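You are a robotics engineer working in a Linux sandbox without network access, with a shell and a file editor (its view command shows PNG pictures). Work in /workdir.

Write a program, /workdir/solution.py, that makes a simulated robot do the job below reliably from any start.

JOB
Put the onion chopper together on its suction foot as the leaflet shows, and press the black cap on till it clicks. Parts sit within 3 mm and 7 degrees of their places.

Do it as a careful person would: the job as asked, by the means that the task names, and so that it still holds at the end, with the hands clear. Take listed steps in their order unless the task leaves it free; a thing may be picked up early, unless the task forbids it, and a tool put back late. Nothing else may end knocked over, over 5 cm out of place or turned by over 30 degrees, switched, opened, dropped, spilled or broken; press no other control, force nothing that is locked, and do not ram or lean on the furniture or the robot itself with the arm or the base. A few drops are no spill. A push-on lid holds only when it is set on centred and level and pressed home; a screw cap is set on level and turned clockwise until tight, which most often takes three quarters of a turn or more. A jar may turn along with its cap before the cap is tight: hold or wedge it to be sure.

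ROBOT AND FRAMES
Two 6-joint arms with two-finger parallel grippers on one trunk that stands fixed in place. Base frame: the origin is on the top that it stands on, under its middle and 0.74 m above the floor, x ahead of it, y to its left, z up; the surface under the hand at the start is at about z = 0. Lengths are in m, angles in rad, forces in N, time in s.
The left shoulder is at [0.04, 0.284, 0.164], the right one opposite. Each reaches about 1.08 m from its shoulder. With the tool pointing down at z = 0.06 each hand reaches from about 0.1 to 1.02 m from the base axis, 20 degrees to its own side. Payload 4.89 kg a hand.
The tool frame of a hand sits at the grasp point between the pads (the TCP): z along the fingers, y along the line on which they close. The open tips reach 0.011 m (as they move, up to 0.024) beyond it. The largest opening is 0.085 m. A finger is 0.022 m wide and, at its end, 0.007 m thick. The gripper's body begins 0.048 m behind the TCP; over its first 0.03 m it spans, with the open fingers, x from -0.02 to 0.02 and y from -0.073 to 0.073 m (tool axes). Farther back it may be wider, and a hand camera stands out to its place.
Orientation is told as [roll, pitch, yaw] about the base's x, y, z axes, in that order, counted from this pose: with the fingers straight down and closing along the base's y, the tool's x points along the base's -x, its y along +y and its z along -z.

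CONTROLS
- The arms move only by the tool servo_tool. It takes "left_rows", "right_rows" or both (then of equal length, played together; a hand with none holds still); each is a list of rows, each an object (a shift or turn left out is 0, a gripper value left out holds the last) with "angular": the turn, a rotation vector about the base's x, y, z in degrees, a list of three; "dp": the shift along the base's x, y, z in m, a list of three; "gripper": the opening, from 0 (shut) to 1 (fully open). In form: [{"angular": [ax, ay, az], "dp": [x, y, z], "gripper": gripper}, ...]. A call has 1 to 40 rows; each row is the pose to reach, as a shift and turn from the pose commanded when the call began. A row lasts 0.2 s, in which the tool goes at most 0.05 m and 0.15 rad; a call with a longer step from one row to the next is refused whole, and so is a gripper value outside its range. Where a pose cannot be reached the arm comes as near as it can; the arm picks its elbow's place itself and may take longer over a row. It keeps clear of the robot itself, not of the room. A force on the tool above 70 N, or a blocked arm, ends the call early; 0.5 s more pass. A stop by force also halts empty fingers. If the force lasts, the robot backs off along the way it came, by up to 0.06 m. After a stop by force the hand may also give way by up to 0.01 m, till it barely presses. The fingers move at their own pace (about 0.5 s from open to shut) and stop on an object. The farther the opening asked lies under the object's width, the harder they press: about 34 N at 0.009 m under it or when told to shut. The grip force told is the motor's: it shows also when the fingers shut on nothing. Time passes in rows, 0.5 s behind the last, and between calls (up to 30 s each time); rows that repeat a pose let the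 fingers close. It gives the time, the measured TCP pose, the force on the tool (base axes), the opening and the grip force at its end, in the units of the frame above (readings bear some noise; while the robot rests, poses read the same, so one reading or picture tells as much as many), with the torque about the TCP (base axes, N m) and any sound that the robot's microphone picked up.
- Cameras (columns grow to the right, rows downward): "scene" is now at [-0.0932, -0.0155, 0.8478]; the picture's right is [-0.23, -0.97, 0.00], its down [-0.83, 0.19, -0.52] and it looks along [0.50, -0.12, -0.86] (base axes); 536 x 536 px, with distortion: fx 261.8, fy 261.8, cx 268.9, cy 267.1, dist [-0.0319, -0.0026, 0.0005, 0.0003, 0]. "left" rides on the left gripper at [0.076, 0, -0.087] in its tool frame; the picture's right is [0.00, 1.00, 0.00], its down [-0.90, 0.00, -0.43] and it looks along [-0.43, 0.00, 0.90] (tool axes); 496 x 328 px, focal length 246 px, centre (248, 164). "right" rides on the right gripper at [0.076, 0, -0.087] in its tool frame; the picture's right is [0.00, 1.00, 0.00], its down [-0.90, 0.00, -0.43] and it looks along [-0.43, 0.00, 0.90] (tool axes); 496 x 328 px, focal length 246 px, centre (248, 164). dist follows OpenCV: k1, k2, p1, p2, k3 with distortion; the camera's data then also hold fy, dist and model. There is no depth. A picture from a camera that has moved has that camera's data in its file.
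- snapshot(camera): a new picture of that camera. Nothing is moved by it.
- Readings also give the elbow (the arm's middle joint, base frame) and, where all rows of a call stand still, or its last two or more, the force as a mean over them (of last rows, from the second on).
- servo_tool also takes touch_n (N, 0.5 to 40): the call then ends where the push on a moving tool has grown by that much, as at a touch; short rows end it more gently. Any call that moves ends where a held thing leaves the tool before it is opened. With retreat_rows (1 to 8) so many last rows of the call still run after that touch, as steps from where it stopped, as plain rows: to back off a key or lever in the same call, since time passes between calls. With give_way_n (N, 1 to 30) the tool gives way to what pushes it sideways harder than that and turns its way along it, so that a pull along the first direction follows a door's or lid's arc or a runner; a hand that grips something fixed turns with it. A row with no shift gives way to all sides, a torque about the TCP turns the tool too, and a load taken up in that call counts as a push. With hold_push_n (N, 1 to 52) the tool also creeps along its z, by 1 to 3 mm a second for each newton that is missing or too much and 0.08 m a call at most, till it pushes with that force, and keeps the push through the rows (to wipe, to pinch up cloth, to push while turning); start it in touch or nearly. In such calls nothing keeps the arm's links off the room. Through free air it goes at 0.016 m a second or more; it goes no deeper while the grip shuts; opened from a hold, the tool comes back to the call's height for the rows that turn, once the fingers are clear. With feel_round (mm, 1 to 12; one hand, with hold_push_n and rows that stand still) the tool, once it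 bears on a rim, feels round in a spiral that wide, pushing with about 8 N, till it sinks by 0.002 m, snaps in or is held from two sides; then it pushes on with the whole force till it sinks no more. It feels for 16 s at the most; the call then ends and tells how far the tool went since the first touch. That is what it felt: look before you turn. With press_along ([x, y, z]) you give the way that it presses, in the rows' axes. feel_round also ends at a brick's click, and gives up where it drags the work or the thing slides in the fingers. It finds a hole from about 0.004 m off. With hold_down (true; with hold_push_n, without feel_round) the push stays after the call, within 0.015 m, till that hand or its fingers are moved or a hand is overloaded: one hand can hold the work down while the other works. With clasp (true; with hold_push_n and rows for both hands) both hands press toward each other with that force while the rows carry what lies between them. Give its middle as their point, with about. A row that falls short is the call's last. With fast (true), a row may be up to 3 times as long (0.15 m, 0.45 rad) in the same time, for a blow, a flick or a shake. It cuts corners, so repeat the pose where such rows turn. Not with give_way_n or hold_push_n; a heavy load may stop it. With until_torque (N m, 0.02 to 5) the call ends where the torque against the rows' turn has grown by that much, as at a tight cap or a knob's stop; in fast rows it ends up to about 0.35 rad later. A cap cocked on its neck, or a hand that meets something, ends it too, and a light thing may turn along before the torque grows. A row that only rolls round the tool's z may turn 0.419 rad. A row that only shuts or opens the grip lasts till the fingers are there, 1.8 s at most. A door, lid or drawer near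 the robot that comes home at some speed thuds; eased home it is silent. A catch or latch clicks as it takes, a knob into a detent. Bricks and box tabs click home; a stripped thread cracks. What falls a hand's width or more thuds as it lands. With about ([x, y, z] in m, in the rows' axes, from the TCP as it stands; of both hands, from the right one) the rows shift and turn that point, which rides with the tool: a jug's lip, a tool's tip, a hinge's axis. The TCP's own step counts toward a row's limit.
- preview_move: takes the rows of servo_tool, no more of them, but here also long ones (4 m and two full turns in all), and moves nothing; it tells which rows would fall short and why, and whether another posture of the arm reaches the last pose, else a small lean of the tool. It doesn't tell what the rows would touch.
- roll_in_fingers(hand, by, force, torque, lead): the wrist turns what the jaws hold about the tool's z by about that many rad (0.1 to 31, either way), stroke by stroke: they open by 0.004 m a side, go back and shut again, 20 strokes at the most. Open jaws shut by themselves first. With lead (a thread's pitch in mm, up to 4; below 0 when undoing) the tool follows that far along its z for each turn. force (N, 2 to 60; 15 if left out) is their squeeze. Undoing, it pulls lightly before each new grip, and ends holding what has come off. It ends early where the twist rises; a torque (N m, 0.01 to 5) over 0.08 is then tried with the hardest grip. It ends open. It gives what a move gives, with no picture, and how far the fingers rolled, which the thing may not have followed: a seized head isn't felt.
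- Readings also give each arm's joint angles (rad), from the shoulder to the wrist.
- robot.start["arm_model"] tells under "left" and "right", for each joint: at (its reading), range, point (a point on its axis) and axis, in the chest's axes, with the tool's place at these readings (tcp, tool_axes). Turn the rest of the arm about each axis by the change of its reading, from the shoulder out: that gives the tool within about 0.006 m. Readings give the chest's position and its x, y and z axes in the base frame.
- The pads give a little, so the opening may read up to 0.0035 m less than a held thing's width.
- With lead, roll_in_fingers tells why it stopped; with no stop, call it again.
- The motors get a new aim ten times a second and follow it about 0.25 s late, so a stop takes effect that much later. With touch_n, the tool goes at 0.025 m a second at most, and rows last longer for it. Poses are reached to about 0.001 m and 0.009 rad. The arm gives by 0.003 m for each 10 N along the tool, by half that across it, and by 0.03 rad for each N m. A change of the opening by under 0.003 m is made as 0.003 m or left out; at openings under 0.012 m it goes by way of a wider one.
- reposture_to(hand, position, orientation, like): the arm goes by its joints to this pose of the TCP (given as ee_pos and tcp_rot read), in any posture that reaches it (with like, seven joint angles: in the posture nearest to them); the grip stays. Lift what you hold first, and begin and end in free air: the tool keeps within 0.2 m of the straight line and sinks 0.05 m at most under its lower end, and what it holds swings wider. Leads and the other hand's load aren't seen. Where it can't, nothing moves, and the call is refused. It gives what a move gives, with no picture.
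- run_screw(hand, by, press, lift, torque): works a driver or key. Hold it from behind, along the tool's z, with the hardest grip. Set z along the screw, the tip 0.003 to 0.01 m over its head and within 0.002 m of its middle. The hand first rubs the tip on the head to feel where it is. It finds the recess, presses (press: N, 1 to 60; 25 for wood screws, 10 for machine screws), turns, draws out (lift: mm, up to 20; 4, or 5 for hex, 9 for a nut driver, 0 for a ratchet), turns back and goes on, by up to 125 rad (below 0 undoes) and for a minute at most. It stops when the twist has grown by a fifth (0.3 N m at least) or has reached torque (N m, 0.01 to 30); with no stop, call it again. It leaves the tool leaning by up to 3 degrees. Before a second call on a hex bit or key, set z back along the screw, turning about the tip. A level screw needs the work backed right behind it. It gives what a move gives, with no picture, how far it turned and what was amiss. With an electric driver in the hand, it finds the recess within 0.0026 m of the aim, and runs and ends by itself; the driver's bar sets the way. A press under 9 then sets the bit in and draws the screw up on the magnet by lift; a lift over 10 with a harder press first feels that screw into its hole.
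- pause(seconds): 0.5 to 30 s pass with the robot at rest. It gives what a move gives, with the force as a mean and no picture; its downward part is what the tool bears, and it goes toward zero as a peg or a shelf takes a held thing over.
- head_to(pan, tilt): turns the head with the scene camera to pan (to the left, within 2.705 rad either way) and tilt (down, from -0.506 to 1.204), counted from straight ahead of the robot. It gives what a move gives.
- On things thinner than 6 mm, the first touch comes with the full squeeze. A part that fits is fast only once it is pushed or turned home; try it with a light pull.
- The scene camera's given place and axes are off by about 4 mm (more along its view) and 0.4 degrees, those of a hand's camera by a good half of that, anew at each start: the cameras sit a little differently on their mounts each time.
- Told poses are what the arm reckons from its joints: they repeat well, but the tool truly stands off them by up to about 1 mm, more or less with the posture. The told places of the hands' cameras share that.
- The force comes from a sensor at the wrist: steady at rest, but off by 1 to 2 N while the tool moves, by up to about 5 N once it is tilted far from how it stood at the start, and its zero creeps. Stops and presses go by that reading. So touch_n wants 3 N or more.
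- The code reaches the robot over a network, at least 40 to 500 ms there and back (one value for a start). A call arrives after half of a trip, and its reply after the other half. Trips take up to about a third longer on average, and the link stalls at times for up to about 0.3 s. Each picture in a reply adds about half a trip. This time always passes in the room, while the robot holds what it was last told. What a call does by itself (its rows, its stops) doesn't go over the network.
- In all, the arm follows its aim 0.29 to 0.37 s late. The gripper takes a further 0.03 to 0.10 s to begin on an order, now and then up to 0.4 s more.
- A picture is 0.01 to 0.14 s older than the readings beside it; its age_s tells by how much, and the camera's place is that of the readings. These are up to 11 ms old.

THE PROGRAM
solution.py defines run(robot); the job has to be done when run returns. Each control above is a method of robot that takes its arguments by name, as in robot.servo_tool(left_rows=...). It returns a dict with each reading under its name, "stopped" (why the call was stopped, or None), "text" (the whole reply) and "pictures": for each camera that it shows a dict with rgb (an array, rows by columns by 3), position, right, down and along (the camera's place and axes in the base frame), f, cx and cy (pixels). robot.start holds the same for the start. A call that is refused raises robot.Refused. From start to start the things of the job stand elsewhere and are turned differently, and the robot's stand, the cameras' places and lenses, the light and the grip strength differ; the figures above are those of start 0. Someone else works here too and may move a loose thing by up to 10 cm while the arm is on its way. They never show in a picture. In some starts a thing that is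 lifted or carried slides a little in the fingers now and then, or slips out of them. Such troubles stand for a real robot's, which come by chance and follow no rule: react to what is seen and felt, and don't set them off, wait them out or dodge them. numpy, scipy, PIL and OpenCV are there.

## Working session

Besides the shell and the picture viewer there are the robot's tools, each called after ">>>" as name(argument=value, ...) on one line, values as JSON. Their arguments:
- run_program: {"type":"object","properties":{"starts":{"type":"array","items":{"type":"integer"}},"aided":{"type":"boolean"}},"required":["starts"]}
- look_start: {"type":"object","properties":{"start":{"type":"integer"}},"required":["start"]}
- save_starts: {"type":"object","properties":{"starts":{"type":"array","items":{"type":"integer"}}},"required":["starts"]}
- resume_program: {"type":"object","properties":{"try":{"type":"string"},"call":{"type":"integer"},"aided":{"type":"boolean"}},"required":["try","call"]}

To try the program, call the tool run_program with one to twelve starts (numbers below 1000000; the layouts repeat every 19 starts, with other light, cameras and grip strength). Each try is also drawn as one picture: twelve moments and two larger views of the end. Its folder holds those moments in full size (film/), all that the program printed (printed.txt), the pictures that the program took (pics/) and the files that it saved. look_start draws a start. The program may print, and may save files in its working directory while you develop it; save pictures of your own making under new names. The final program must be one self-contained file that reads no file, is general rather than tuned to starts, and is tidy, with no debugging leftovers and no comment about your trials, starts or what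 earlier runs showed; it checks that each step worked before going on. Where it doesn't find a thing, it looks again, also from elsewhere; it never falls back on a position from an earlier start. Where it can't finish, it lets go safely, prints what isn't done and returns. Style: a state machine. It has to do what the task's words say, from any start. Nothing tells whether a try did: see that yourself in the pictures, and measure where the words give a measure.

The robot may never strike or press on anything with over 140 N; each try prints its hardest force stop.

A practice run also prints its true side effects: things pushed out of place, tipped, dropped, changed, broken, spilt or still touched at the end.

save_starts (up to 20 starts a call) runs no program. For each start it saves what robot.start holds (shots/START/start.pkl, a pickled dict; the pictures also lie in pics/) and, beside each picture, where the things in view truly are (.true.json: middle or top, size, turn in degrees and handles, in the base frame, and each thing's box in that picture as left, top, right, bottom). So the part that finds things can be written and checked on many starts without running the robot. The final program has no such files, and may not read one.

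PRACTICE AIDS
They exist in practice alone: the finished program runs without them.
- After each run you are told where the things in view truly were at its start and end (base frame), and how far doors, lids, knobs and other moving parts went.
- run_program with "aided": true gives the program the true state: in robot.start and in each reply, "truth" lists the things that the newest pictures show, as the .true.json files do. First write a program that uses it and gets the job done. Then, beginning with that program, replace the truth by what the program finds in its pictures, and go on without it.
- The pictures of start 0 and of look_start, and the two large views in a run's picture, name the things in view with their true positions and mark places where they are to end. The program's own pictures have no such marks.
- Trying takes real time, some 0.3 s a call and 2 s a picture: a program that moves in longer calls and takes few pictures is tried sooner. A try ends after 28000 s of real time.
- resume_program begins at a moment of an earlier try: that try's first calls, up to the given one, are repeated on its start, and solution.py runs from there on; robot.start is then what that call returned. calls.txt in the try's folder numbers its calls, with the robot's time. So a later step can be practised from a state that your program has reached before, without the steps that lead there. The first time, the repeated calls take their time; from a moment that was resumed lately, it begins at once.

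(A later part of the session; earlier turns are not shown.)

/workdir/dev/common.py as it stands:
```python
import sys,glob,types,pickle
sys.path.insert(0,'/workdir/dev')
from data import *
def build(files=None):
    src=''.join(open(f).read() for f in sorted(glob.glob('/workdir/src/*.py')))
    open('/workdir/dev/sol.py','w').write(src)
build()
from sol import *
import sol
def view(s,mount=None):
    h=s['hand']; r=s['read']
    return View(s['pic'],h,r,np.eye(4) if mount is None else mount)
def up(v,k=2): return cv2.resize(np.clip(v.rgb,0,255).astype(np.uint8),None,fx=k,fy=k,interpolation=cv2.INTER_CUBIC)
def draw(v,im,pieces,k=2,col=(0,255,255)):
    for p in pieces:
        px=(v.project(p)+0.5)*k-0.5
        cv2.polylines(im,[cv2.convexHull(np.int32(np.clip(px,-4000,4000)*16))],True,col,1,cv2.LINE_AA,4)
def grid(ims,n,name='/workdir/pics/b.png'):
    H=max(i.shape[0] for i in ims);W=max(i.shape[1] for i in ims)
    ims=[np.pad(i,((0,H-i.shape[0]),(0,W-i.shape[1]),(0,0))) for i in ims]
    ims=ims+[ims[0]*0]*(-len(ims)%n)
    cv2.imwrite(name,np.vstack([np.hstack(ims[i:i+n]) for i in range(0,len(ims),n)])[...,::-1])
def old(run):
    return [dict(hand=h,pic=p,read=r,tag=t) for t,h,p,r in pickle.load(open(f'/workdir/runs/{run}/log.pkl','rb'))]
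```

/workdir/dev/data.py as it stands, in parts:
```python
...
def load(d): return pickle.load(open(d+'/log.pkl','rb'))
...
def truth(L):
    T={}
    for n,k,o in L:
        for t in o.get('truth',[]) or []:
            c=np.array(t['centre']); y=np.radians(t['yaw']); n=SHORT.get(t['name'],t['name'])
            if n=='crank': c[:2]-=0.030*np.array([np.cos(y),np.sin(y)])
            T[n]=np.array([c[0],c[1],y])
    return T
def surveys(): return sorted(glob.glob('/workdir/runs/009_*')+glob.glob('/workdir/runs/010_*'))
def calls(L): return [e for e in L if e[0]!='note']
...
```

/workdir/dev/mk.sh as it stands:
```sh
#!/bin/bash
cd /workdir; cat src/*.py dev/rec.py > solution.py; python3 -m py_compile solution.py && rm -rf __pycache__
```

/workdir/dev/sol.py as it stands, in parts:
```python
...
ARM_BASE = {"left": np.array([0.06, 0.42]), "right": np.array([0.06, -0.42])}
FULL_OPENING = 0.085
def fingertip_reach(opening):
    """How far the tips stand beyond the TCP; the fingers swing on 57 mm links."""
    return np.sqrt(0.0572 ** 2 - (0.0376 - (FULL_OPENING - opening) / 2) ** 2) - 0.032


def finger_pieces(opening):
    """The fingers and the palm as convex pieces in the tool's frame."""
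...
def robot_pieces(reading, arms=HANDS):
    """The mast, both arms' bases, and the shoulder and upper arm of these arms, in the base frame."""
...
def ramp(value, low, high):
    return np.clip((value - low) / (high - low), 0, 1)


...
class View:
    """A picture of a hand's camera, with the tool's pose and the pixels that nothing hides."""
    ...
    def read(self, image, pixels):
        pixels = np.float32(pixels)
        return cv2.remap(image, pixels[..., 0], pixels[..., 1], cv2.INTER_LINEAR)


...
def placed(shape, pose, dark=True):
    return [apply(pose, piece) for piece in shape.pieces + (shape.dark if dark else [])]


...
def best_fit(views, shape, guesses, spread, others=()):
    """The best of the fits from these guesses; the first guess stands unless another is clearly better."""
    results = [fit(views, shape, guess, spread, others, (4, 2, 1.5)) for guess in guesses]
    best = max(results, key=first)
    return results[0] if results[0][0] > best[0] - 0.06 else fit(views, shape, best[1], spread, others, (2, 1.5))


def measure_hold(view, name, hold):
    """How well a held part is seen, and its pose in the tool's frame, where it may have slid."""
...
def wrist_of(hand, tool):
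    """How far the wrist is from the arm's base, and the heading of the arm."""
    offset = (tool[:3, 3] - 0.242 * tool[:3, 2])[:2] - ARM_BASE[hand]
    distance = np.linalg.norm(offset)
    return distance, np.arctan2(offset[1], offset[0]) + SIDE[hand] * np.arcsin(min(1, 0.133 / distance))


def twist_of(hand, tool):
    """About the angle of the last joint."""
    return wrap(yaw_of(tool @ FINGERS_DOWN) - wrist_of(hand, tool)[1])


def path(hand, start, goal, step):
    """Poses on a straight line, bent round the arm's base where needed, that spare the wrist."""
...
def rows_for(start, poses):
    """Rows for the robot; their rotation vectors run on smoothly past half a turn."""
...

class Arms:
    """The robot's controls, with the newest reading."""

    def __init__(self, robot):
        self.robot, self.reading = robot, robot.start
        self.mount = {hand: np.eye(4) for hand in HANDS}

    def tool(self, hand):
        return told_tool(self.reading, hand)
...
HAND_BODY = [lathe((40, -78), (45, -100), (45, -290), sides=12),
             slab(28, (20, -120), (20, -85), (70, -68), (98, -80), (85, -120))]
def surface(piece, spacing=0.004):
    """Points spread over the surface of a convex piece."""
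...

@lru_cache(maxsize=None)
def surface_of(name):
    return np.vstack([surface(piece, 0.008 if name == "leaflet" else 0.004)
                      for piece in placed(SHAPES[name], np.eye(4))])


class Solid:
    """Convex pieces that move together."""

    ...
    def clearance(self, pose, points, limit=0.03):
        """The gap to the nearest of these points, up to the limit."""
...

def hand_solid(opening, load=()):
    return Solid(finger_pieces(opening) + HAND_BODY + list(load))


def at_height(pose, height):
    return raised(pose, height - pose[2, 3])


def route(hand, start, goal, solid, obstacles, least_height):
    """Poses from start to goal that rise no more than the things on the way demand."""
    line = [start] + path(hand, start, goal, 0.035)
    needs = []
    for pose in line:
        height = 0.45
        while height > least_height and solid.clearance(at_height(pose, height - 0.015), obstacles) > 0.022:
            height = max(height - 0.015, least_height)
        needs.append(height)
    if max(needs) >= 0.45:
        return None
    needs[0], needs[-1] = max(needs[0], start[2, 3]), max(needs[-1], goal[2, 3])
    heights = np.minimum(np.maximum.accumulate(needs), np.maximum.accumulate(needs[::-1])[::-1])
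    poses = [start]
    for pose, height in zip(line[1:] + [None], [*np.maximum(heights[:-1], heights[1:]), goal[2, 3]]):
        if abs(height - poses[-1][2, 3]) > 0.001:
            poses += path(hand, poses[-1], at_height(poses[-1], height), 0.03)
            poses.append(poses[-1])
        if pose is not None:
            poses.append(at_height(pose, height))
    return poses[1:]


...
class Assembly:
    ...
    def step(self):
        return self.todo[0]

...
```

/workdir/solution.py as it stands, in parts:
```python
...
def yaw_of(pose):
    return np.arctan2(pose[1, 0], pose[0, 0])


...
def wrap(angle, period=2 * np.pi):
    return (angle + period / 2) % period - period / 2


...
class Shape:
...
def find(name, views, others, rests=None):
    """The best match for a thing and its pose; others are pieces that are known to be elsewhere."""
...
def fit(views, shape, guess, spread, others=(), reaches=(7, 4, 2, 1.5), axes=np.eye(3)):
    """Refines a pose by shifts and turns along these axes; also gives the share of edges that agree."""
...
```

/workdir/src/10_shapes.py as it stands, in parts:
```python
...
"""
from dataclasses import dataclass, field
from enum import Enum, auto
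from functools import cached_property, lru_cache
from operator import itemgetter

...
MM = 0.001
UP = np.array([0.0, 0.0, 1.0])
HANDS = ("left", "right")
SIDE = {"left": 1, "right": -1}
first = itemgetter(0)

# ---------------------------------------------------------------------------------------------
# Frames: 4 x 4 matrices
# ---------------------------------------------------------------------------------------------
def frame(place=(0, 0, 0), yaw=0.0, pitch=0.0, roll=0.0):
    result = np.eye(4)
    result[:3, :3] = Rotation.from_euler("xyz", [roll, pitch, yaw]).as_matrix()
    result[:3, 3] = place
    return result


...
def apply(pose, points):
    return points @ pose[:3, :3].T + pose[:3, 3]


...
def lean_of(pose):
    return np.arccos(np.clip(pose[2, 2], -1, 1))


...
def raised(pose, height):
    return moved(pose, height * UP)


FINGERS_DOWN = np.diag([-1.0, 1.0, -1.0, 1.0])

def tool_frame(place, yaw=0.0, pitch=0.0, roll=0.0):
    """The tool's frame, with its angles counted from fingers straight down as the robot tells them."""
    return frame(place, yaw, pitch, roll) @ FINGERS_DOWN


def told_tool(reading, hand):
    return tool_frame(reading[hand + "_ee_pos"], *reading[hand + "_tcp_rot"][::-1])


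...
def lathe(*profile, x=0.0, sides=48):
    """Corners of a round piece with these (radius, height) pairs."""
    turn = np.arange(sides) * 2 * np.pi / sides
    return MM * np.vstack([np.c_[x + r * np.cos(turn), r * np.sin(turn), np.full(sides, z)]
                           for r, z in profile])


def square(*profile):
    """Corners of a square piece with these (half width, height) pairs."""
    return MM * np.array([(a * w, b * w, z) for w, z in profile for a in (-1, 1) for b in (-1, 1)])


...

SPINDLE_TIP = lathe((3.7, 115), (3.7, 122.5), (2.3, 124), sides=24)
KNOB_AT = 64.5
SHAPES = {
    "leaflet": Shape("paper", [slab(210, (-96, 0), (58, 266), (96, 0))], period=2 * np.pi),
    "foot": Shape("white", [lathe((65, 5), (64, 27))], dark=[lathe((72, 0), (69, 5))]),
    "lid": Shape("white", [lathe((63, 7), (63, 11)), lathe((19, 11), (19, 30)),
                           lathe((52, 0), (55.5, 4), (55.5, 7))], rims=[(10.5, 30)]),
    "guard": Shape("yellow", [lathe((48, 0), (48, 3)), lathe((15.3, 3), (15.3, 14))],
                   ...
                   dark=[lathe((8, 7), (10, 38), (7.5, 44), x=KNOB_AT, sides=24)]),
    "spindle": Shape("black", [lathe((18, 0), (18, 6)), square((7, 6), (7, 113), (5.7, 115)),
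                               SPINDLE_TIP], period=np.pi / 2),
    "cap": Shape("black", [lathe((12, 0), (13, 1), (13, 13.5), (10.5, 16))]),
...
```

```bash
cd /workdir; python3 - <<'E'
import sys; sys.path.insert(0,'dev')
from data import *
C=calls(load('runs/015_start0'))
print(C[338][2]['heard'], C[338][2]['text'][-400:])
for d in surveys():
    T=truth(load(d)); print(d[-2:],int(d[-2:])%19,' '.join(f'{n[:3]}({T[n][0]:.2f},{T[n][1]:.2f})' for n in ('bowl','spindle','green','spacer','orange','guard','lid','crank','cap','leaflet') if n in T), round(np.degrees(T['leaflet'][2])))
E
cat runs/016_start3/printed.txt | cut -c1-260 | head -20
```

```text
snap [0.1729, -0.3988, 0.5729]
left joints allow a turn about the tool's z of: [1.571, -4.538]
chest position: [0.0001, 0.0001, 0.1639]
chest axes: [[1.0, 0.0, 0.0], [0.0, 1.0, 0.0], [0.0, 0.0, 1.0]]
head pan, tilt: [-0.227, 1.026]
heard: snap
stopped in row 10 (left hand): the force on the tool changed by as much as was asked; the commanded pose now lies on the row's line, as far along as the tool got
19 0 bow(0.42,0.07) spi(0.47,0.32) gre(0.28,0.17) spa(0.43,0.23) ora(0.28,0.04) gua(0.35,-0.42) lid(0.19,-0.20) cra(0.25,-0.53) cap(0.40,-0.04) lea(0.70,-0.23) -91
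20 1 bow(0.40,0.07) spi(0.52,0.08) gre(0.44,0.33) spa(0.23,0.23) ora(0.38,0.24) gua(0.43,-0.53) lid(0.45,-0.24) cra(0.11,-0.25) cap(0.20,-0.14) lea(0.67,-0.00) -95
21 2 bow(0.30,0.13) spi(0.17,-0.04) gre(0.16,0.04) spa(0.40,0.01) ora(0.20,0.32) gua(0.32,-0.56) lid(0.37,-0.38) cra(0.14,-0.25) cap(0.29,-0.04) lea(0.60,-0.13) -92
22 3 bow(0.46,0.01) spi(0.38,-0.32) gre(0.27,-0.05) spa(0.51,0.19) ora(0.37,0.18) gua(0.42,-0.58) lid(0.23,-0.24) cra(0.15,-0.51) cap(0.27,-0.41) lea(0.69,-0.02) -89
23 4 bow(0.51,0.22) spi(0.50,0.34) gre(0.20,0.14) spa(0.28,0.05) ora(0.32,0.28) gua(0.42,-0.39) lid(0.37,-0.20) cra(0.14,-0.26) cap(0.20,-0.06) lea(0.62,-0.17) -87
24 5 bow(0.41,0.10) spi(0.30,0.17) gre(0.16,0.01) spa(0.19,0.14) ora(0.48,0.30) gua(0.48,-0.41) lid(0.41,-0.23) cra(0.23,-0.39) cap(0.25,-0.14) lea(0.68,-0.02) -85
25 6 bow(0.14,0.03) spi(0.41,0.00) gre(0.24,0.34) spa(0.31,0.21) ora(0.58,0.26) gua(0.48,-0.48) lid(0.33,-0.20) cra(0.11,-0.33) cap(0.31,-0.41) lea(0.64,-0.08) -87
26 7 bow(0.45,0.13) spi(0.18,0.03) gre(0.27,0.15) spa(0.37,0.41) ora(0.42,0.32) gua(0.62,-0.30) lid(0.47,-0.22) cra(0.19,-0.13) cap(0.33,-0.20) lea(0.68,0.01) -89
27 8 bow(0.22,0.00) spi(0.47,-0.06) gre(0.26,0.18) spa(0.46,0.06) ora(0.37,0.25) gua(0.33,-0.39) lid(0.42,-0.20) cra(0.17,-0.34) cap(0.30,-0.20) lea(0.63,-0.09) -87
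28 9 bow(0.37,0.13) spi(0.25,0.02) gre(0.24,0.17) spa(0.38,0.29) ora(0.27,0.31) gua(0.38,-0.25) lid(0.28,-0.41) cra(0.07,-0.15) cap(0.18,-0.25) lea(0.67,-0.05) -92
29 10 bow(0.46,0.31) spi(0.02,0.13) gre(0.34,0.09) spa(0.21,0.31) ora(0.22,0.17) gua(0.38,-0.25) lid(0.19,-0.25) cra(0.25,-0.37) cap(0.12,0.02) lea(0.59,-0.05) -90
30 11 bow(0.44,0.13) spi(0.36,-0.18) gre(0.29,0.15) spa(0.37,0.30) ora(0.46,0.35) gua(0.46,-0.25) lid(0.13,-0.23) cra(0.35,-0.33) cap(0.20,-0.39) lea(0.69,0.05) -87
31 12 bow(0.38,0.12) spi(0.32,0.34) gre(0.11,0.27) spa(0.27,0.05) ora(0.00,0.11) gua(0.32,-0.44) lid(0.37,-0.23) cra(0.18,-0.30) cap(0.09,0.01) lea(0.61,-0.17) -92
32 13 bow(0.41,0.14) spi(0.28,-0.07) gre(0.52,0.26) spa(0.23,0.13) ora(0.24,0.20) gua(0.22,-0.22) lid(0.43,-0.26) cra(0.32,0.06) cap(0.21,-0.10) lea(0.65,-0.09) -83
33 14 bow(0.19,0.14) spi(0.39,0.25) gre(0.38,0.15) spa(0.31,0.30) ora(0.45,0.38) gua(0.33,-0.51) lid(0.38,-0.27) cra(0.21,-0.08) cap(0.33,-0.16) lea(0.64,-0.12) -78
34 15 bow(0.48,0.07) spi(0.24,0.26) gre(0.25,0.14) spa(0.45,0.17) ora(0.48,0.35) gua(0.13,-0.25) lid(0.48,-0.23) cra(0.24,-0.16) cap(0.50,-0.13) lea(0.69,-0.16) -89
35 16 bow(0.42,0.16) spi(0.17,0.14) gre(0.38,0.32) spa(0.25,0.20) ora(0.56,0.38) gua(0.41,-0.48) lid(0.45,-0.13) cra(0.40,-0.35) cap(0.30,-0.17) lea(0.70,0.07) -89
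36 17 bow(0.42,-0.01) spi(0.19,0.01) gre(0.35,0.19) spa(0.12,0.01) ora(0.11,0.14) gua(0.20,-0.49) lid(0.36,-0.42) cra(0.13,-0.20) cap(0.45,-0.27) lea(0.65,-0.12) -89
37 18 bow(0.43,0.14) spi(0.36,0.39) gre(0.28,0.27) spa(0.60,0.32) ora(0.12,-0.04) gua(0.41,-0.37) lid(0.17,-0.26) cra(0.43,-0.22) cap(0.29,-0.12) lea(0.65,-0.15) -88
True [-2.892, -0.269, 0.0, 1.766, 1.494, 1.571, -0.005]
True [-2.89, -0.271, 0.0, 1.768, 1.499, 1.573, 0.002]
hub3 left: rr --rrrrr- --jrrrr- --jrrrr- 
hub3 right: -- -------- ss-----s Oss---ss 
knob3 left: rr -rrrrrrr --jsrrr- --jsrrr- 
knob3 right: -- s------- OO-----s OOs---sO 
guard17 left: rr --rrrrr- --jrrrr- --jsrrr- 
guard17 right: -- ss-----s OO-----s OOs---sO 
hub6 left: rr rrrrrrrr rrrssrrr rjrOsrrr 
knob6 left: OO rrOOOOOr rrOOOOsr rjOOOsrr 
cap12 left: ss ssOOssss sOOOssss sOOOssss 
cap12 right: sO ssssssOO ssssssOO ssssssOO 
r.12front left: rr rrrrrrrr -jjrrrrr --jsrrr- 
r.12front right: -- -------- ss-----s Oss---ss 
r.15out left: -- ---rrr-- ---rrr-- ---rrr-- 
r.15out right: -- ss-----s OO-----s OOs---sO 
every row is in reach
```

```bash
cd /workdir; git init -q . 2>/dev/null; printf 'runs\nshots\npics\nstart0\n__pycache__\ndev/sol.py\n' > .gitignore; git add -A >/dev/null 2>&1; git -c user.name=a -c user.email=a@b commit -qm v2 2>&1 | tail -1; cp src/60_task.py dev/task_v2.txt; rm src/60_task.py
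python3 - <<'E'
import re
s=open('/workdir/src/50_arms.py').read()
old=s[s.index('class Arms:'):s.index('# ---------------------------------------------------------------------------------------------\n# Keeping clear')]
new='''class Setback(Exception):
    """A step did not work."""


class Arms:
    """The robot's controls, with the newest reading."""

    def __init__(self, robot):
        self.robot, self.reading = robot, robot.start
        self.mount = {hand: np.eye(4) for hand in HANDS}
        self.held_width = None      # of the part in the fingers
        self.heard = ""

    def tool(self, hand):
        return told_tool(self.reading, hand)

    def opening(self, hand):
        return self.reading[hand + "_grip_width"]

    def servo(self, hand, rows, **options):
        """Plays the rows; tells whether they ran to their end."""
        self.reading = self.robot.servo_tool(**{hand + "_rows": rows}, **options)
        self.heard += str(self.reading.get("heard", ""))
        if self.held_width and self.opening(hand) < 0.5 * self.held_width:
            self.held_width = None
            raise Setback("it slipped out of the fingers")
        return not self.reading["stopped"]

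    def follow(self, hand, poses, **options):
        """Takes the tool through these poses; tells whether it arrived."""
        start = self.tool(hand)
        for row in range(0, len(poses), 30):
            batch = poses[row:row + 30]
            if not self.servo(hand, rows_for(start, batch + batch[-1:]), **options):
                return False
            start = batch[-1]
            if np.linalg.norm(self.tool(hand)[:3, 3] - start[:3, 3]) > 0.005:
                return False
        return True

    def move(self, hand, goal, step=0.03, **options):
        return self.follow(hand, path(hand, self.tool(hand), goal, step), **options)

    def rise(self, hand, height):
        if self.tool(hand)[2, 3] < height:
            self.move(hand, at_height(self.tool(hand), height), step=0.02)

    def settle(self, hand, goal):
        """Moves to a nearby pose and corrects what is left of the error."""
        for _ in range(3):
            error = np.linalg.inv(goal) @ self.tool(hand)
            if np.linalg.norm(error[:3, 3]) < 0.0004 and abs(error[:3, :3] - np.eye(3)).max() < 0.005:
                break
            if not self.move(hand, goal, step=0.01):
                raise Setback("the hand was held up")

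    def reaches(self, hand, poses):
        text = self.robot.preview_move(**{hand + "_rows": rows_for(self.tool(hand), poses)})["text"]
        return "fall short" not in text

    def set_fingers(self, hand, opening):
        self.held_width = None
        self.servo(hand, [{"gripper": min(1.0, opening / FULL_OPENING)}] * 3)

    def look(self, hand):
        picture = self.robot.snapshot(camera=hand)["pictures"][hand]
        return View(picture, hand, self.reading, self.mount[hand])


'''
s=s.replace(old,new)
s=s.replace('''def at_height(pose, height):
    return raised(pose, height - pose[2, 3])


''','')
s=s.replace('''    return np.vstack([surface(piece, 0.008 if name == "leaflet" else 0.004)
                      for piece in placed(SHAPES[name], np.eye(4))])
''','''    points = np.vstack([surface(piece, 0.008 if name == "leaflet" else 0.004)
                        for piece in placed(SHAPES[name], np.eye(4))])
    open_top = (points[:, 2] > 0.079) & (np.hypot(points[:, 0], points[:, 1]) < 0.057)
    return points[~open_top] if name == "bowl" else points
''')
old=s[s.index('def route('):s.index('    if max(needs) >= 0.45')]
new='''def route(hand, start, goal, solid, things, robot, least_height):
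    """Poses from start to goal that rise no more than the things and the robot's parts on the way demand."""
    def is_free(pose):
        return solid.clearance(pose, things) > 0.022 and solid.clearance(pose, robot, 0.005) > 0.002

    line = [start] + path(hand, start, goal, 0.035)
    needs = []
    for pose in line:
        height = 0.45
        while height > least_height and is_free(at_height(pose, height - 0.015)):
            height = max(height - 0.015, least_height)
        needs.append(height)
'''
s=s.replace(old,new)
open('/workdir/src/50_arms.py','w').write(s)
s=open('/workdir/src/10_shapes.py').read()
s=s.replace('''FINGERS_DOWN = np.diag''','''def at_height(pose, height):
    return raised(pose, height - pose[2, 3])


FINGERS_DOWN = np.diag''',1)
s=s.replace('''SPINDLE_TIP = lathe((3.7, 115), (3.7, 122.5), (2.3, 124), sides=24)
''','''def shaft(height):
    """The spindle from this height up."""
    return [square((7, height), (7, 113), (5.7, 115)), lathe((3.7, 115), (3.7, 122.5), (2.3, 124), sides=24)]


''')
s=s.replace('''[lathe((18, 0), (18, 6)), square((7, 6), (7, 113), (5.7, 115)),
                               SPINDLE_TIP], period=np.pi / 2),''','''[lathe((18, 0), (18, 6)), *shaft(6)], period=np.pi / 2),''')
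open('/workdir/src/10_shapes.py','w').write(s)
E
cat > src/60_plan.py <<'E'


# ---------------------------------------------------------------------------------------------
# The leaflet's steps, and the ways to hold each part
# ---------------------------------------------------------------------------------------------

@dataclass
class Grip:
    tips: float                 # height of the fingertips over the part's underside
    width: float
    along: float = 0.0          # distance from the part's axis; only a grip on the axis serves to fit it
    yaws: tuple = (0,)
    most_lean: float = 0.8


@dataclass
class Step:
    name: str
    seat: float                 # height of the part's underside in the finished chopper
    entry: float                # height above which its underside meets nothing
    grips: list
    yaw: float = 0.0            # against the spindle, as the leaflet draws it

    @property
    def keyed(self):
        """Whether its bore is square."""
        return SHAPES[self.name].period >= np.pi


SPINDLE_TOP = 0.144
STEPS = [
    Step("bowl", 0.016, 0.029, [Grip(0.022, 0.006, most_lean=0)]),
    Step("spindle", 0.020, 0.062, [Grip(0.092, 0.014)]),
    Step("green", 0.026, SPINDLE_TOP, [Grip(0.005, 0.029)], yaw=np.pi / 2),
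    Step("spacer", 0.046, SPINDLE_TOP, [Grip(0.002, 0.031)]),
    Step("orange", 0.060, SPINDLE_TOP, [Grip(0.005, 0.029)]),
    Step("guard", 0.080, SPINDLE_TOP, [Grip(0.004, 0.0305)]),
    Step("lid", 0.088, SPINDLE_TOP, [Grip(0.014, 0.038)]),
    Step("crank", 0.118, SPINDLE_TOP, [Grip(0.002, 0.029, yaws=(0, np.pi)),
                                       Grip(0.001, 0.018, along=0.034, yaws=(0, np.pi)),
                                       Grip(0.02, 0.02, along=KNOB_AT * MM, yaws=np.arange(8) * np.pi / 4)],
         yaw=-np.pi / 2),
    Step("cap", 0.135, SPINDLE_TOP, [Grip(0.002, 0.026)]),
]
LEANS = (0, 0.15, -0.15, 0.3, -0.3, 0.5, -0.5, 0.65, -0.65, 0.8, -0.8)
MOST_LEAN_TO_FIT = 0.55
RELEASE_GAP = 0.014


@dataclass
class Grasp:
    hand: str
    hold: np.ndarray            # the part's pose in the tool's frame
    width: float
    opening: float              # of the fingers on their way down
    direct: bool                # whether the part can be fitted without setting it down and gripping anew

    def tool_at(self, pose):
        return pose @ np.linalg.inv(self.hold)


def turns_of(name):
    """The turns about its axis after which a part is as good as before."""
    return [frame(yaw=yaw) for yaw in np.arange(0, 2 * np.pi - 0.01, SHAPES[name].period or np.pi / 8)]


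def grasps_of(step, hand):
    """Every way for a hand to hold the part, with its cost."""
    for grip in step.grips:
        for yaw, lean, spare in product(grip.yaws, LEANS, (0.026, RELEASE_GAP)):
            if abs(lean) <= grip.most_lean:
                pads = (grip.along, 0, grip.tips + 0.009 * np.cos(lean) + 0.011 * abs(np.sin(lean)))
                tool = tool_frame(pads, yaw, lean) @ frame((0.009 - fingertip_reach(grip.width)) * UP)
                direct = not grip.along and abs(lean) < MOST_LEAN_TO_FIT
                cost = 4 * abs(lean) + 20 * (0.026 - spare) + 2 * (not direct)
                yield cost, Grasp(hand, np.linalg.inv(tool), grip.width, grip.width + spare, direct)


def awkwardness(hand, tool):
    """Grows as a pose nears the ends of the arm's reach; infinite beyond them."""
    distance, twist = wrist_of(hand, tool)[0], abs(twist_of(hand, tool))
    if not 0.22 < distance < 0.92 or twist > 2.85 or lean_of(tool @ FINGERS_DOWN) > 0.9:
        return np.inf
    return ramp(-distance, -0.3, -0.24) + distance + ramp(distance, 0.8, 0.92) + 0.1 * twist


def other_than(hand):
    return HANDS[1 - HANDS.index(hand)]


def parking_pose(hand):
    """Behind the arm's base, where it leaves the whole table to the other arm."""
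    place = ARM_BASE[hand] + 0.4 * np.array([np.cos(2.55), SIDE[hand] * np.sin(2.55)])
    return tool_frame((*place, 0.36), SIDE[hand] * 2.89)


# Rounds of places from which the left hand looks over the table, as (x, y, yaw, pitch); the right mirrors them.
OUTLOOKS = [[(0.46, 0.4, 0, 0.3), (0.24, 0.13, -0.3, 0.445), (0.48, 0.06, 0, 0.3)],
            [(0.34, 0.62, -0.8, 0.3), (0.42, 0.24, -2.0, 0.2), (0.3, -0.05, -0.9, 0.3)]]


# ---------------------------------------------------------------------------------------------
# What is known of the table, and the plans that follow from it
# ---------------------------------------------------------------------------------------------

class Scene:
    def __init__(self, reading):
        self.poses = {}             # of all things but the part in the hand
        self.foot = {}              # as each arm reckons it
        self.spindle_yaw = 0.0
        self.around = {}            # for each hand, points on the robot with the other arm parked
        for hand in HANDS:
            self.note_robot(hand, robot_pieces(reading, ()))

    def note_robot(self, hand, pieces):
        self.around[hand] = np.vstack([surface(piece, 0.008) for piece in pieces])

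    def pieces(self, names):
        return [piece for name in names if name in self.poses for piece in placed(SHAPES[name], self.poses[name])]

    def points(self, names):
        return np.vstack([np.empty((0, 3))] + [apply(self.poses[name], surface_of(name))
                                               for name in names if name in self.poses])

    def all_but(self, *left_out):
        return [name for name in self.poses if name not in left_out]

    def pickups(self, step):
        """Grasps with room for the hand, cheapest first, each with the turn of the part that it is meant for."""
        queue, order = [], count()
        for hand in HANDS:
            for cost, grasp in grasps_of(step, hand):
                for turn in turns_of(step.name):
                    pose = self.poses[step.name] @ turn
                    queue.append((cost + awkwardness(hand, grasp.tool_at(pose)), next(order), False, grasp, pose))
        heapify(queue)
        obstacles = {hand: np.vstack([self.points(self.all_but(step.name)), self.around[hand]]) for hand in HANDS}
        while queue and queue[0][0] < np.inf:
            cost, _, checked, grasp, pose = heappop(queue)
            if checked:
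                yield grasp, pose
                continue
            tool, solid = grasp.tool_at(pose), hand_solid(grasp.opening)
            gap = min(solid.clearance(raised(tool, up), obstacles[grasp.hand], 0.015) for up in (0, 0.03, 0.06))
            if gap > 0.002 and apply(tool, solid.corners)[:, 2].min() > 0:
                if grasp.direct:
                    seat_cost = self.seats(step, grasp)[0][0]
                    grasp = replace(grasp, direct=seat_cost < np.inf)
                    cost += 0.3 * seat_cost if grasp.direct else 3
                heappush(queue, (cost + 150 * (0.015 - gap), next(order), True, grasp, pose))

    def seats(self, step, grasp):
        """The equally good turns of the part in its seat, each with its cost for the hand, cheapest first."""
        seat = self.foot[grasp.hand] @ frame(step.seat * UP, self.spindle_yaw + step.yaw)
        obstacles = np.vstack([self.points(self.all_but(*[each.name for each in STEPS], "foot")), self.around[grasp.hand]])
        solid, options = hand_solid(grasp.width + RELEASE_GAP), []
        for turn in turns_of(step.name):
            tool = grasp.tool_at(seat @ turn)
            options.append((awkwardness(grasp.hand, tool) + 100 * (0.02 - solid.clearance(tool, obstacles, 0.02)),
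                            seat @ turn))
        return sorted(options, key=first)

    def stopping_height(self, step, grasp, seat):
        """How far over the seat the palm or the fingers come to the spindle or the bowl; below 0 if they don't."""
        fitted = [name for name in ("bowl", "spindle") if STEP_NAMES.index(name) < STEP_NAMES.index(step.name)]
        obstacles, solid = self.points(fitted), hand_solid(grasp.width + RELEASE_GAP)
        height = step.entry - step.seat
        while height > -0.004 and solid.clearance(grasp.tool_at(raised(seat, height - 0.002)), obstacles) > 0.005:
            height -= 0.002
        return height

    def free_spots(self, name, grasp, near):
        """Upright poses on the open table where the part can be set down, best first."""
        obstacles = np.vstack([self.points(self.poses), self.around[grasp.hand]])
        solid = hand_solid(grasp.width + RELEASE_GAP, placed(SHAPES[name], grasp.hold))
        options = []
        for place in product(np.arange(0.22, 0.52, 0.03), np.arange(-0.48, 0.49, 0.03)):
            room = np.linalg.norm(obstacles[:, :2] - place, axis=1).min()
            if room > 0.04 and min(np.linalg.norm(base - place) for base in ARM_BASE.values()) > 0.28:
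                for yaw in np.arange(8) * np.pi / 4:
                    pose = frame((*place, 0), yaw)
                    options.append((40 * max(0.11 - room, 0) + 2 * np.linalg.norm(near[:2] - place)
                                    + awkwardness(grasp.hand, grasp.tool_at(pose)), pose))
        for cost, pose in sorted(options, key=first):
            if cost < np.inf and solid.clearance(grasp.tool_at(pose), obstacles) > 0.012:
                yield pose
E
python3 - <<'E'
s=open('/workdir/src/60_plan.py').read()
s=s.replace('''LEANS = (0,''','''STEP_NAMES = [step.name for step in STEPS]
LEANS = (0,''').replace('self.all_but(*[each.name for each in STEPS], "foot")','["leaflet"]')
open('/workdir/src/60_plan.py','w').write(s)
s=open('/workdir/src/10_shapes.py').read()
s=s.replace('''from dataclasses import dataclass, field
from enum import Enum, auto
from functools import cached_property, lru_cache
''','''from dataclasses import dataclass, field, replace
from enum import Enum, auto
from functools import cached_property, lru_cache
from heapq import heapify, heappop, heappush
from itertools import count, islice, product
''')
open('/workdir/src/10_shapes.py','w').write(s)
s=open('/workdir/src/50_arms.py').read()
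s=s.replace('''def hand_solid(opening, load=()):
    return Solid(finger_pieces(opening) + HAND_BODY + list(load))
''','''@lru_cache(maxsize=None)
def empty_hand(opening):
    return Solid(finger_pieces(opening) + HAND_BODY)


def loaded_hand(opening, name, hold):
    return Solid(finger_pieces(opening) + HAND_BODY + placed(SHAPES[name], hold))
''')
open('/workdir/src/50_arms.py','w').write(s)
s=open('/workdir/src/60_plan.py').read()
s=s.replace('hand_solid(grasp.width + RELEASE_GAP, placed(SHAPES[name], grasp.hold))','loaded_hand(grasp.width + RELEASE_GAP, name, grasp.hold)').replace('hand_solid(','empty_hand(')
open('/workdir/src/60_plan.py','w').write(s)
E
cd dev; python3 t9.py
```

```text
bash: line 74: git: command not found
lid shut 4 min a 0.93 mean [ 1.  -0.3  1.   0.  -0. ] max [0.7 1.2 0.1 0. ]
lid above 4 min a 0.82 mean [ 0.9 -0.3  1.   0.  -0. ] max [1.3 1.4 0.1 0. ]
guard shut 5 min a 0.87 mean [ 0.9 -0.3  1.1  0.5 -0. ] max [1.1 1.2 0.7 0. ]
guard above 5 min a 0.89 mean [ 0.9 -0.4  0.8  0.1  0. ] max [2.3 1.2 0.2 0. ]
green shut 6 min a 0.80 mean [0.9 0.1 0.5 0.  0.1] max [0.6 0.7 0.2 0.3]
green above 6 min a 0.75 mean [ 0.9  0.6  0.9  0.7 -0.1] max [1.5 1.9 4.6 0.6]
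orange shut 5 min a 0.76 mean [ 0.9  0.2  0.3 -0.9  0.2] max [0.6 0.7 4.2 0.7]
orange above 5 min a 0.81 mean [ 0.9 -0.4  1.2  0.2  0.1] max [1.9 1.7 0.4 0.6]
spacer shut 6 min a 0.95 mean [ 1.  -0.6  1.9  1.6  0. ] max [1.2 2.3 1.9 0. ]
spacer above 6 min a 0.93 mean [ 1.  -0.7  1.8  0.9  0. ] max [1.4 2.6 1.2 0. ]
crank shut 2 min a 0.69 mean [ 0.7  0.4 -0.8  1.2  0.5] max [1.1 2.2 1.8 1.1]
crank above 2 min a 0.68 mean [ 0.7 -1.3  1.   0.4  1. ] max [3.3 1.4 0.6 1.6]
spindle shut 8 min a 0.90 mean [ 1.  -0.1  0.6 -0.1 -0. ] max [0.8 1.  0.4 0. ]
spindle above 8 min a 0.91 mean [ 1.  -0.6  0.5 -0.  -0. ] max [2.  1.5 0.3 0. ]
cap shut 2 min a 1.00 mean [ 1.   0.3  0.3 -0.1  0. ] max [0.3 0.5 0.2 0. ]
cap above 2 min a 0.90 mean [ 1.  -0.   0.2 -0.2  0. ] max [0.1 0.6 0.2 0. ]
bowl shut 10 min a 0.54 mean [0.8 0.8 1.2 0.6 0. ] max [1.3 1.4 1.  0. ]
bowl above 9 min a 0.70 mean [0.8 0.6 1.3 0.5 0. ] max [1.7 2.1 1.  0. ]
('green', 'above', '/015_start0', 121) [ 0.9  0.9  0.3 -0.5  0.4 -0.5 -8.6]
('bowl', 'above', '/015_start1', 62) [0.8 0.3 1.1 0.8 0.  2.  0. ]
('bowl', 'above', '015_start10', 63) [ 0.8 -0.2  1.1 -0.2  0.   9.6 -0. ]
('spindle', 'above', '/015_start2', 95) [ 1.  -0.7 -0.2 -0.3 -0.   2.6 -0. ]
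```

```bash
cd /workdir; rm -f .gitignore; cat > src/70_task.py <<'E'


# ---------------------------------------------------------------------------------------------
# The state machine
# ---------------------------------------------------------------------------------------------

LEAST_MATCH = 0.25
MOST_TRIES = 12         # for one part
HOVER = 0.09
CARRY_HEIGHT = 0.05     # of a part's underside

# What is tried, as (shift, shift, turn), while a part does not go on.
ROUND_NUDGES = [(0, 0, 0)] + [(r * np.cos(a), r * np.sin(a), 0) for r in (0.0025, 0.005) for a in np.arange(6) * np.pi / 3]
SQUARE_NUDGES = [(0, 0, np.radians(turn)) for turn in (0, 4, -4, 8, -8)] + ROUND_NUDGES[1:7] + [
    (0, 0, np.radians(turn)) for turn in (12, -12, 16, -16, 20, -20)]


class State(Enum):
    SURVEY = auto()
    CALIBRATE = auto()
    APPROACH = auto()
    AIM = auto()
    GRIP = auto()
    CARRY = auto()
    THREAD = auto()
    PRESS = auto()
    RELEASE = auto()
    CHECK = auto()
    SET_DOWN = auto()
    RECOVER = auto()
    FINISH = auto()
    END = auto()


class Assembly:
    """Each state is the method of its name, and returns the next state."""

    def __init__(self, robot):
        self.arms = Arms(robot)
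        self.scene = Scene(robot.start)
        self.todo = list(STEPS)
        self.hand = "left"          # the one at work; the other is parked
        self.grasp = None
        self.seat = None
        self.tries = 0

    def run(self):
        state = State.SURVEY
        while state is not State.END:
            try:
                state = getattr(self, state.name.lower())()
            except (Setback, self.arms.robot.Refused) as trouble:
                print(f"{state.name} ({self.step.name if self.todo else 'end'}): {trouble}")
                self.tries += 1
                state = State.END if state is State.FINISH else State.RECOVER
        names = ", ".join(step.name for step in self.todo)
        print(f"Not done: fitting the {names}." if self.todo else "The chopper is together and the cap has clicked.")

    @property
    def step(self):
        return self.todo[0]

    @property
    def fixed(self):
        """The things whose places are settled."""
        calibrated = len(self.scene.foot) == len(HANDS)
        return ["leaflet", "foot", *STEP_NAMES[:len(STEPS) - len(self.todo)]] if calibrated else []

    # Getting about

    def travel(self, goal, *beyond):
        """Goes to the goal clear of all things, if it and the poses beyond it are in reach."""
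        arms, hand, scene = self.arms, self.hand, self.scene
        solid, lowest = empty_hand(round(arms.opening(hand), 3)), 0.18
        if arms.held_width:
            solid = loaded_hand(arms.held_width, self.step.name, self.grasp.hold)
            lowest = CARRY_HEIGHT + self.grasp.tool_at(np.eye(4))[2, 3]
        things = scene.points(scene.poses)
        for least in (lowest, 0.3):
            way = route(hand, arms.tool(hand), goal, solid, things, scene.around[hand], least)
            if way and arms.reaches(hand, way[::-1 - len(way) // 30][::-1] + list(beyond)):
                if not arms.follow(hand, way):
                    raise Setback(f"the {hand} arm was held up on its way")
                return True
        return False

    def park(self, hand):
        if np.linalg.norm(self.arms.tool(hand)[:3, 3] - parking_pose(hand)[:3, 3]) > 0.02:
            self.hand = hand
            if not self.travel(parking_pose(hand)):
                raise Setback(f"the {hand} arm finds no way back")
            self.scene.note_robot(other_than(hand), robot_pieces(self.arms.reading, [hand]))

    def work_with(self, hand):
        self.park(other_than(hand))
        self.hand = hand

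    def look_from(self, poses):
        return [self.arms.look(self.hand) for pose in poses if self.travel(pose)]

    # Finding things

    def survey(self):
        """Looks over the table, from further places if need be, and finds all that is not fixed."""
        scene, fixed, views = self.scene, self.fixed, []
        for hand in HANDS:
            self.arms.rise(hand, 0.33)
        for outlooks in OUTLOOKS:
            for hand in (self.hand, other_than(self.hand)):
                self.work_with(hand)
                views += self.look_from([tool_frame((x, SIDE[hand] * y, 0.39), SIDE[hand] * yaw, pitch)
                                         for x, y, yaw, pitch in outlooks])
            known = list(fixed)
            for name in [name for name in SHAPES if name not in fixed]:
                score, pose = find(name, views, scene.pieces(known))
                if score > LEAST_MATCH:
                    scene.poses[name] = pose
                    known.append(name)
            if len(known) == len(SHAPES):
                break
        missing = {"leaflet", "foot", self.step.name} - set(known)
        if missing:
            print("Not found:", ", ".join(sorted(missing)))
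            return State.FINISH
        return State.APPROACH if fixed else State.CALIBRATE

    def calibrate(self):
        """Each hand looks at the foot from all round, which tells the foot's place and how its camera sits."""
        scene = self.scene
        for hand in (self.hand, other_than(self.hand)):
            self.work_with(hand)
            place = scene.poses["foot"][:3, 3]
            heading = wrist_of(hand, tool_frame(place))[1]
            views = self.look_from([tool_frame(place + height * UP, heading + turn) for height, turn in
                                    ((0.25, -1.57), (0.15, -1.57), (0.15, 0), (0.15, 1.57), (0.25, 1.57))])
            if len(views) < 3:
                raise Setback("the foot is out of reach")
            agreement, mount, foot = calibrate(views, SHAPES["foot"], scene.poses["foot"], scene.pieces(scene.all_but("foot")))
            if agreement < 0.5:
                raise Setback("the foot's outline does not fit")
            self.arms.mount[hand] = mount
            scene.foot[hand] = scene.poses["foot"] = foot
        return State.APPROACH

    # Picking a part up

    def approach(self):
        """Takes the cheapest grasp that is in reach, and brings the hand over the part."""
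        name, refused = self.step.name, []
        self.tries += 1
        if self.tries > MOST_TRIES:
            return State.FINISH
        if name not in self.scene.poses:
            return State.SURVEY
        for grasp, pose in islice(self.scene.pickups(self.step), 120):
            tool = grasp.tool_at(pose)
            if all(hand != grasp.hand or abs(tool - other).max() > 0.1 for hand, other in refused):
                self.work_with(grasp.hand)
                if self.travel(raised(tool, HOVER), raised(tool, HOVER / 2), tool):
                    self.grasp, self.scene.poses[name] = grasp, pose
                    return State.AIM
                refused.append((grasp.hand, tool))
        raise Setback("there is no way to grip it")

    def aim(self):
        """Measures the part from close by; it may have been moved since it was last seen."""
        name, scene = self.step.name, self.scene
        shape, known, others = SHAPES[name], scene.poses[name], scene.pieces(scene.all_but(name))
        view = self.arms.look(self.hand)
        score, pose = find(name, [view], others)
        if score < LEAST_MATCH:
            raise Setback("it is not where it was")
        turn = wrap(yaw_of(pose) - yaw_of(known), shape.period) if shape.period else 0.0
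        guess = frame(pose[:3, 3], yaw_of(known) + turn)
        agreement, scene.poses[name] = fit([view], shape, guess, [0.01, 0.01, 0, 0, 0, 0.2 * bool(shape.period)], others)
        if np.linalg.norm(pose[:3, 3] - known[:3, 3]) > 0.01 or abs(turn) > (0.2 if self.step.keyed else 0.5):
            return State.APPROACH
        if agreement < 0.35:
            raise Setback("its outline does not fit")
        return State.GRIP

    def grip(self):
        arms, hand, grasp = self.arms, self.hand, self.grasp
        tool = grasp.tool_at(self.scene.poses[self.step.name])
        arms.set_fingers(hand, grasp.opening)
        arms.settle(hand, raised(tool, 0.065))
        if not arms.move(hand, tool, step=0.004, touch_n=5):
            raise Setback("the fingers met something on their way down")
        arms.settle(hand, tool)
        arms.set_fingers(hand, 0)
        if abs(arms.opening(hand) - grasp.width) > 0.004:
            arms.set_fingers(hand, grasp.opening)
            raise Setback("the fingers did not shut to its width")
        arms.held_width = grasp.width
        del self.scene.poses[self.step.name]
        return State.CARRY if grasp.direct else State.SET_DOWN

    def has_slid(self):
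        """Looks at the part in the fingers, and takes note where it no longer sits as it did."""
        grasp, name = self.grasp, self.step.name
        agreement, hold = measure_hold(self.arms.look(self.hand), name, grasp.hold)
        change = np.linalg.inv(grasp.hold) @ hold
        if lean_of(change) * surface_of(name)[:, 2].max() < 0.0025:
            change = frame(change[:3, 3], yaw_of(change))
        shift, turn = np.linalg.norm(change[:3, 3] * (1, 1, 0.7)), max(lean_of(change), abs(yaw_of(change)))
        slid = agreement > 0.45 and (shift > 0.0027 or turn > 0.04)
        if slid:
            grasp.hold = grasp.hold @ change
        return slid

    # Fitting it

    def carry(self):
        step, grasp = self.step, self.grasp
        for _, self.seat in self.scene.seats(step, grasp)[:6]:
            lowest = raised(self.seat, self.scene.stopping_height(step, grasp, self.seat))
            if self.travel(grasp.tool_at(at_height(self.seat, step.entry + 0.025)), grasp.tool_at(lowest)):
                return State.THREAD
        return State.SET_DOWN

    def thread(self):
        """Lowers the part by feel; where it is held up, lifts it a little and tries close by."""
        arms, hand, grasp, step = self.arms, self.hand, self.grasp, self.step
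        nudges, tried = SQUARE_NUDGES if step.keyed else ROUND_NUDGES, 0
        arms.heard = ""
        for _ in range(len(nudges) + 4):
            tried = 0 if self.has_slid() else tried
            if tried == len(nudges) or lean_of(grasp.tool_at(self.seat) @ FINGERS_DOWN) > MOST_LEAN_TO_FIT + 0.15:
                break
            seat = self.seat @ frame((*nudges[tried][:2], 0), nudges[tried][2])
            tool, stop = grasp.tool_at(seat), self.scene.stopping_height(step, grasp, seat)
            arms.settle(hand, raised(tool, min(arms.tool(hand)[2, 3] - tool[2, 3], step.entry + 0.006 - step.seat)))
            arms.move(hand, raised(tool, stop), step=0.002, touch_n=10)
            short = arms.tool(hand)[2, 3] - tool[2, 3] - max(stop, 0)
            if short < (0.007 if step.name == "cap" else 0.004):
                self.seat = seat
                return State.PRESS if step.name == "cap" else State.RELEASE
            arms.move(hand, raised(arms.tool(hand), 0.006))
            tried += 1
        raise Setback("it does not go on")

    def press(self):
        """Presses the cap till it clicks: in the grip, and failing that with the shut fingertips."""
        arms, hand = self.arms, self.hand
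        arms.servo(hand, [{}] * 15, hold_push_n=30, press_along=[0, 0, -1])
        if not arms.has_clicked():
            self.let_go()
            tips = tool_frame(self.seat[:3, 3] + (0.016 + fingertip_reach(0)) * UP, yaw_of(arms.tool(hand) @ FINGERS_DOWN))
            arms.set_fingers(hand, 0)
            arms.settle(hand, raised(tips, 0.015))
            arms.move(hand, tips, step=0.002, touch_n=8)
            arms.servo(hand, [{}] * 15, hold_push_n=40)
            if not arms.has_clicked():
                raise Setback("it did not click")
        return State.RELEASE

    def let_go(self):
        self.arms.set_fingers(self.hand, self.grasp.width + RELEASE_GAP)
        self.arms.rise(self.hand, 0.2)
        self.arms.set_fingers(self.hand, FULL_OPENING)

    def release(self):
        """Lets go; before that, the crank is turned with the works to where the leaflet draws it."""
        if self.step.name == "crank":
            height = self.arms.tool(self.hand)[2, 3] + 0.001
            self.seat = self.scene.foot[self.hand] @ frame(self.step.seat * UP, self.step.yaw)
            self.arms.settle(self.hand, at_height(self.grasp.tool_at(self.seat), height))
            self.scene.spindle_yaw = 0.0
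        self.let_go()
        return State.CHECK

    def check(self):
        """Sees from two sides or more that the part is down in its seat, and how the spindle stands now."""
        arms, hand, scene, step = self.arms, self.hand, self.scene, self.step
        shape, foot = SHAPES[step.name], scene.foot[hand]
        seat = foot @ frame(step.seat * UP, yaw_of(self.seat))
        top = step.seat + np.vstack(shape.pieces)[:, 2].max()
        spindle = foot @ frame(STEPS[1].seat * UP, scene.spindle_yaw)
        bare = Shape("black", shaft(min((top - STEPS[1].seat) / MM, 110)), period=np.pi / 2)
        on_spindle = step.entry == SPINDLE_TOP and step.name != "cap"
        sides = [tool_frame(foot[:3, 3] + 0.19 * UP, scene.spindle_yaw + np.pi / 8 + k * np.pi / 4) for k in range(8)]
        sides.sort(key=lambda side: abs(twist_of(hand, side) - twist_of(hand, arms.tool(hand))))
        for pair in (sides[:2], sides[2:4], sides[4:6]):
            views = self.look_from(pair)
            agreement, pose = fit(views, shape, seat, [0.002, 0.002, 0.003, 0, 0, 0.1 * bool(shape.period)],
                                  placed(bare, spindle) if on_spindle else [])
            if agreement > 0.35 and np.linalg.norm(pose[:3, 3] - seat[:3, 3]) < 0.005:
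                break
        else:
            raise Setback("it is not seen in its seat")
        if on_spindle:
            agreement, pose = best_fit(views, bare, [spindle @ frame(yaw=turn) for turn in (0, -0.2, 0.2)], [0.001, 0.001, 0, 0, 0, 0.1])
        if step.name == "spindle" or on_spindle and agreement > 0.5:
            scene.spindle_yaw += wrap(yaw_of(pose) - scene.spindle_yaw, np.pi / 2)
        scene.poses[step.name] = seat
        self.todo.pop(0)
        self.tries = 0
        return State.APPROACH if self.todo else State.FINISH

    # When it does not go straight

    def set_down(self):
        """Stands the held part on a free spot, where it can be gripped anew."""
        arms, hand, grasp, name = self.arms, self.hand, self.grasp, self.step.name
        for spot in islice(self.scene.free_spots(name, grasp, arms.tool(hand)[:3, 3]), 0, 100, 5):
            if self.travel(grasp.tool_at(raised(spot, 0.03)), grasp.tool_at(spot)):
                self.has_slid()
                arms.settle(hand, grasp.tool_at(raised(spot, 0.015)))
                arms.move(hand, grasp.tool_at(raised(spot, -0.004)), step=0.002, touch_n=5)
                self.let_go()
                self.scene.poses[name] = spot
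                return State.APPROACH
        raise Setback("there is no room to set it down")

    def recover(self):
        """Frees the hand after a setback, and starts the step afresh."""
        if self.tries > MOST_TRIES + 2:
            return State.FINISH
        if self.arms.held_width:
            return State.SET_DOWN
        self.arms.rise(self.hand, 0.25)
        self.arms.set_fingers(self.hand, FULL_OPENING)
        return State.SURVEY

    def finish(self):
        """Lowers whatever is still held till it rests, and takes the hand away."""
        if self.arms.held_width:
            floor = self.grasp.tool_at(np.eye(4))[2, 3]
            self.arms.move(self.hand, at_height(self.arms.tool(self.hand), floor), step=0.004, touch_n=5)
            self.let_go()
        self.arms.rise(self.hand, 0.25)
        self.park(self.hand)
        return State.END


def run(robot):
    Assembly(robot).run()
E
python3 - <<'E'
s=open('/workdir/src/50_arms.py').read()
s=s.replace('''    def look(self, hand):''','''    def has_clicked(self):
        return "snap" in self.heard or "click" in self.heard

    def look(self, hand):''')
open('/workdir/src/50_arms.py','w').write(s)
E
cat > dev/rec.py <<'E'


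# ---- development recorder ----
import time as _time, pickle as _pickle
class _Rec:
    def __init__(s, robot):
        s._r = robot; s.start = robot.start; s.Refused = robot.Refused; s.log = [('start', {}, robot.start)]; s.n = 0
    def note(s, tag, **k): s.log.append(('note', dict(k, tag=tag), {}))
    def __getattr__(s, n):
        f = getattr(s._r, n)
        def g(**k):
            o = f(**k); s.log.append((n, k, o)); s.n += 1
            if n == 'preview_move' and 'fall short' in o['text']: log('  unreachable', o['text'][:150].replace('\n', ' '))
            if o.get('heard'): log('  heard', o['heard'])
            if o.get('stopped') and 'as much as was asked' not in o['stopped']: log('  STOPPED', o['stopped'][:90])
            if o.get('truth'):
                _truth.update({_SHORT.get(t['name'], t['name']): t for t in o['truth']})
            return o
        return g
_SHORT={'crank chopper bowl':'bowl','square spindle':'spindle','green paddle':'green','spacer ring':'spacer','orange paddle':'orange','splash guard':'guard','crank chopper lid':'lid','spindle cap':'cap'}
_lines = []; _rec = None; _truth = {}; _depth = [0]; _job = None
def log(*a, **k):
    def f(x):
        if isinstance(x, (float, np.floating)): return f'{x:.2f}'
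        if isinstance(x, np.ndarray): return '[' + ' '.join(f'{v:.1f}' if abs(x).max() > 1 else f'{v:.3f}' for v in x.ravel()) + ']'
        return str(x)
    _lines.append(f'{_rec.n:3d} ' + ' '.join(map(f, a))); _rec.note(_lines[-1], **k)
def _delta(a, b):
    d = np.linalg.inv(a) @ b
    return np.r_[d[:3, 3] * 1000, np.degrees(cv2.Rodrigues(d[:3, :3])[0].ravel())].round(1) + 1e-9
def _fmt(v): return '[' + ' '.join(f'{x:.1f}' for x in v) + ']'
def _wrap(name, say):
    f = globals()[name]
    def g(*a, **k):
        _depth[0] += 1; t = _time.process_time()
        try: o = f(*a, **k)
        finally: _depth[0] -= 1
        if not _depth[0]: say(o, *a, **k)
        return o
    globals()[name] = g
def _nm(shape): return next((n for n, s in SHAPES.items() if s is shape), 'shaft')
_wrap('find', lambda o, name, views, *a, **k: log('  find', name, len(views), o[0], None if o[1] is None else o[1][:3, 3] * 1000, None if o[1] is None else np.degrees(lean_of(o[1]))))
_wrap('fit', lambda o, views, shape, guess, *a, **k: log('  fit', _nm(shape), o[0], _fmt(_delta(guess, o[1])), pose=o[1]))
_wrap('best_fit', lambda o, views, shape, guesses, *a, **k: log('  bestfit', _nm(shape), o[0], _fmt(_delta(guesses[0], o[1])), np.degrees(yaw_of(o[1])), _truth.get('spindle', {}).get('yaw'), pose=o[1]))
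_wrap('measure_hold', lambda o, view, name, hold: log('  hold', name, o[0], _fmt(_delta(hold, o[1])), hold=hold))
_wrap('calibrate', lambda o, *a: log('  cal', o[0], o[2][:2, 3] * 1000, mount=o[1], foot=o[2], hand=a[0][0].hand))
def _state(name):
    f = getattr(Assembly, name)
    def g(self):
        t = _time.process_time()
        try: o = f(self)
        except Exception as e:
            log(name.upper(), 'RAISED', repr(e)[:200]); raise
        x = []
        if name == 'approach' and o is State.AIM:
            tool = self.grasp.tool_at(self.scene.poses[self.step.name])
            x = [self.step.name, self.hand, tool[:3, 3], 'lean', lean_of(tool @ FINGERS_DOWN), 'twist', twist_of(self.hand, tool), round(self.grasp.opening * 1000), self.grasp.direct]
        if name == 'thread': x = ['short', ((self.arms.tool(self.hand) @ self.grasp.hold)[2, 3] - self.step.seat) * 1000]
        log(name.upper(), '->', o.name, *x, f'cpu {_time.process_time() - t:.1f}')
        return o
    setattr(Assembly, name, g)
for _s in State:
    if _s is not State.END: _state(_s.name.lower())
_run = run
def run(robot):
    global _rec
    _rec = _Rec(robot); _lines.clear()
    try: _run(_rec)
    finally:
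        _pickle.dump(_rec.log, open('log.pkl', 'wb')); open('log.txt', 'w').write('\n'.join(_lines) + '\n')
E
dev/mk.sh; python3 -m pyflakes solution.py 2>&1 | head
```

```text
python3.13: No module named pyflakes
```

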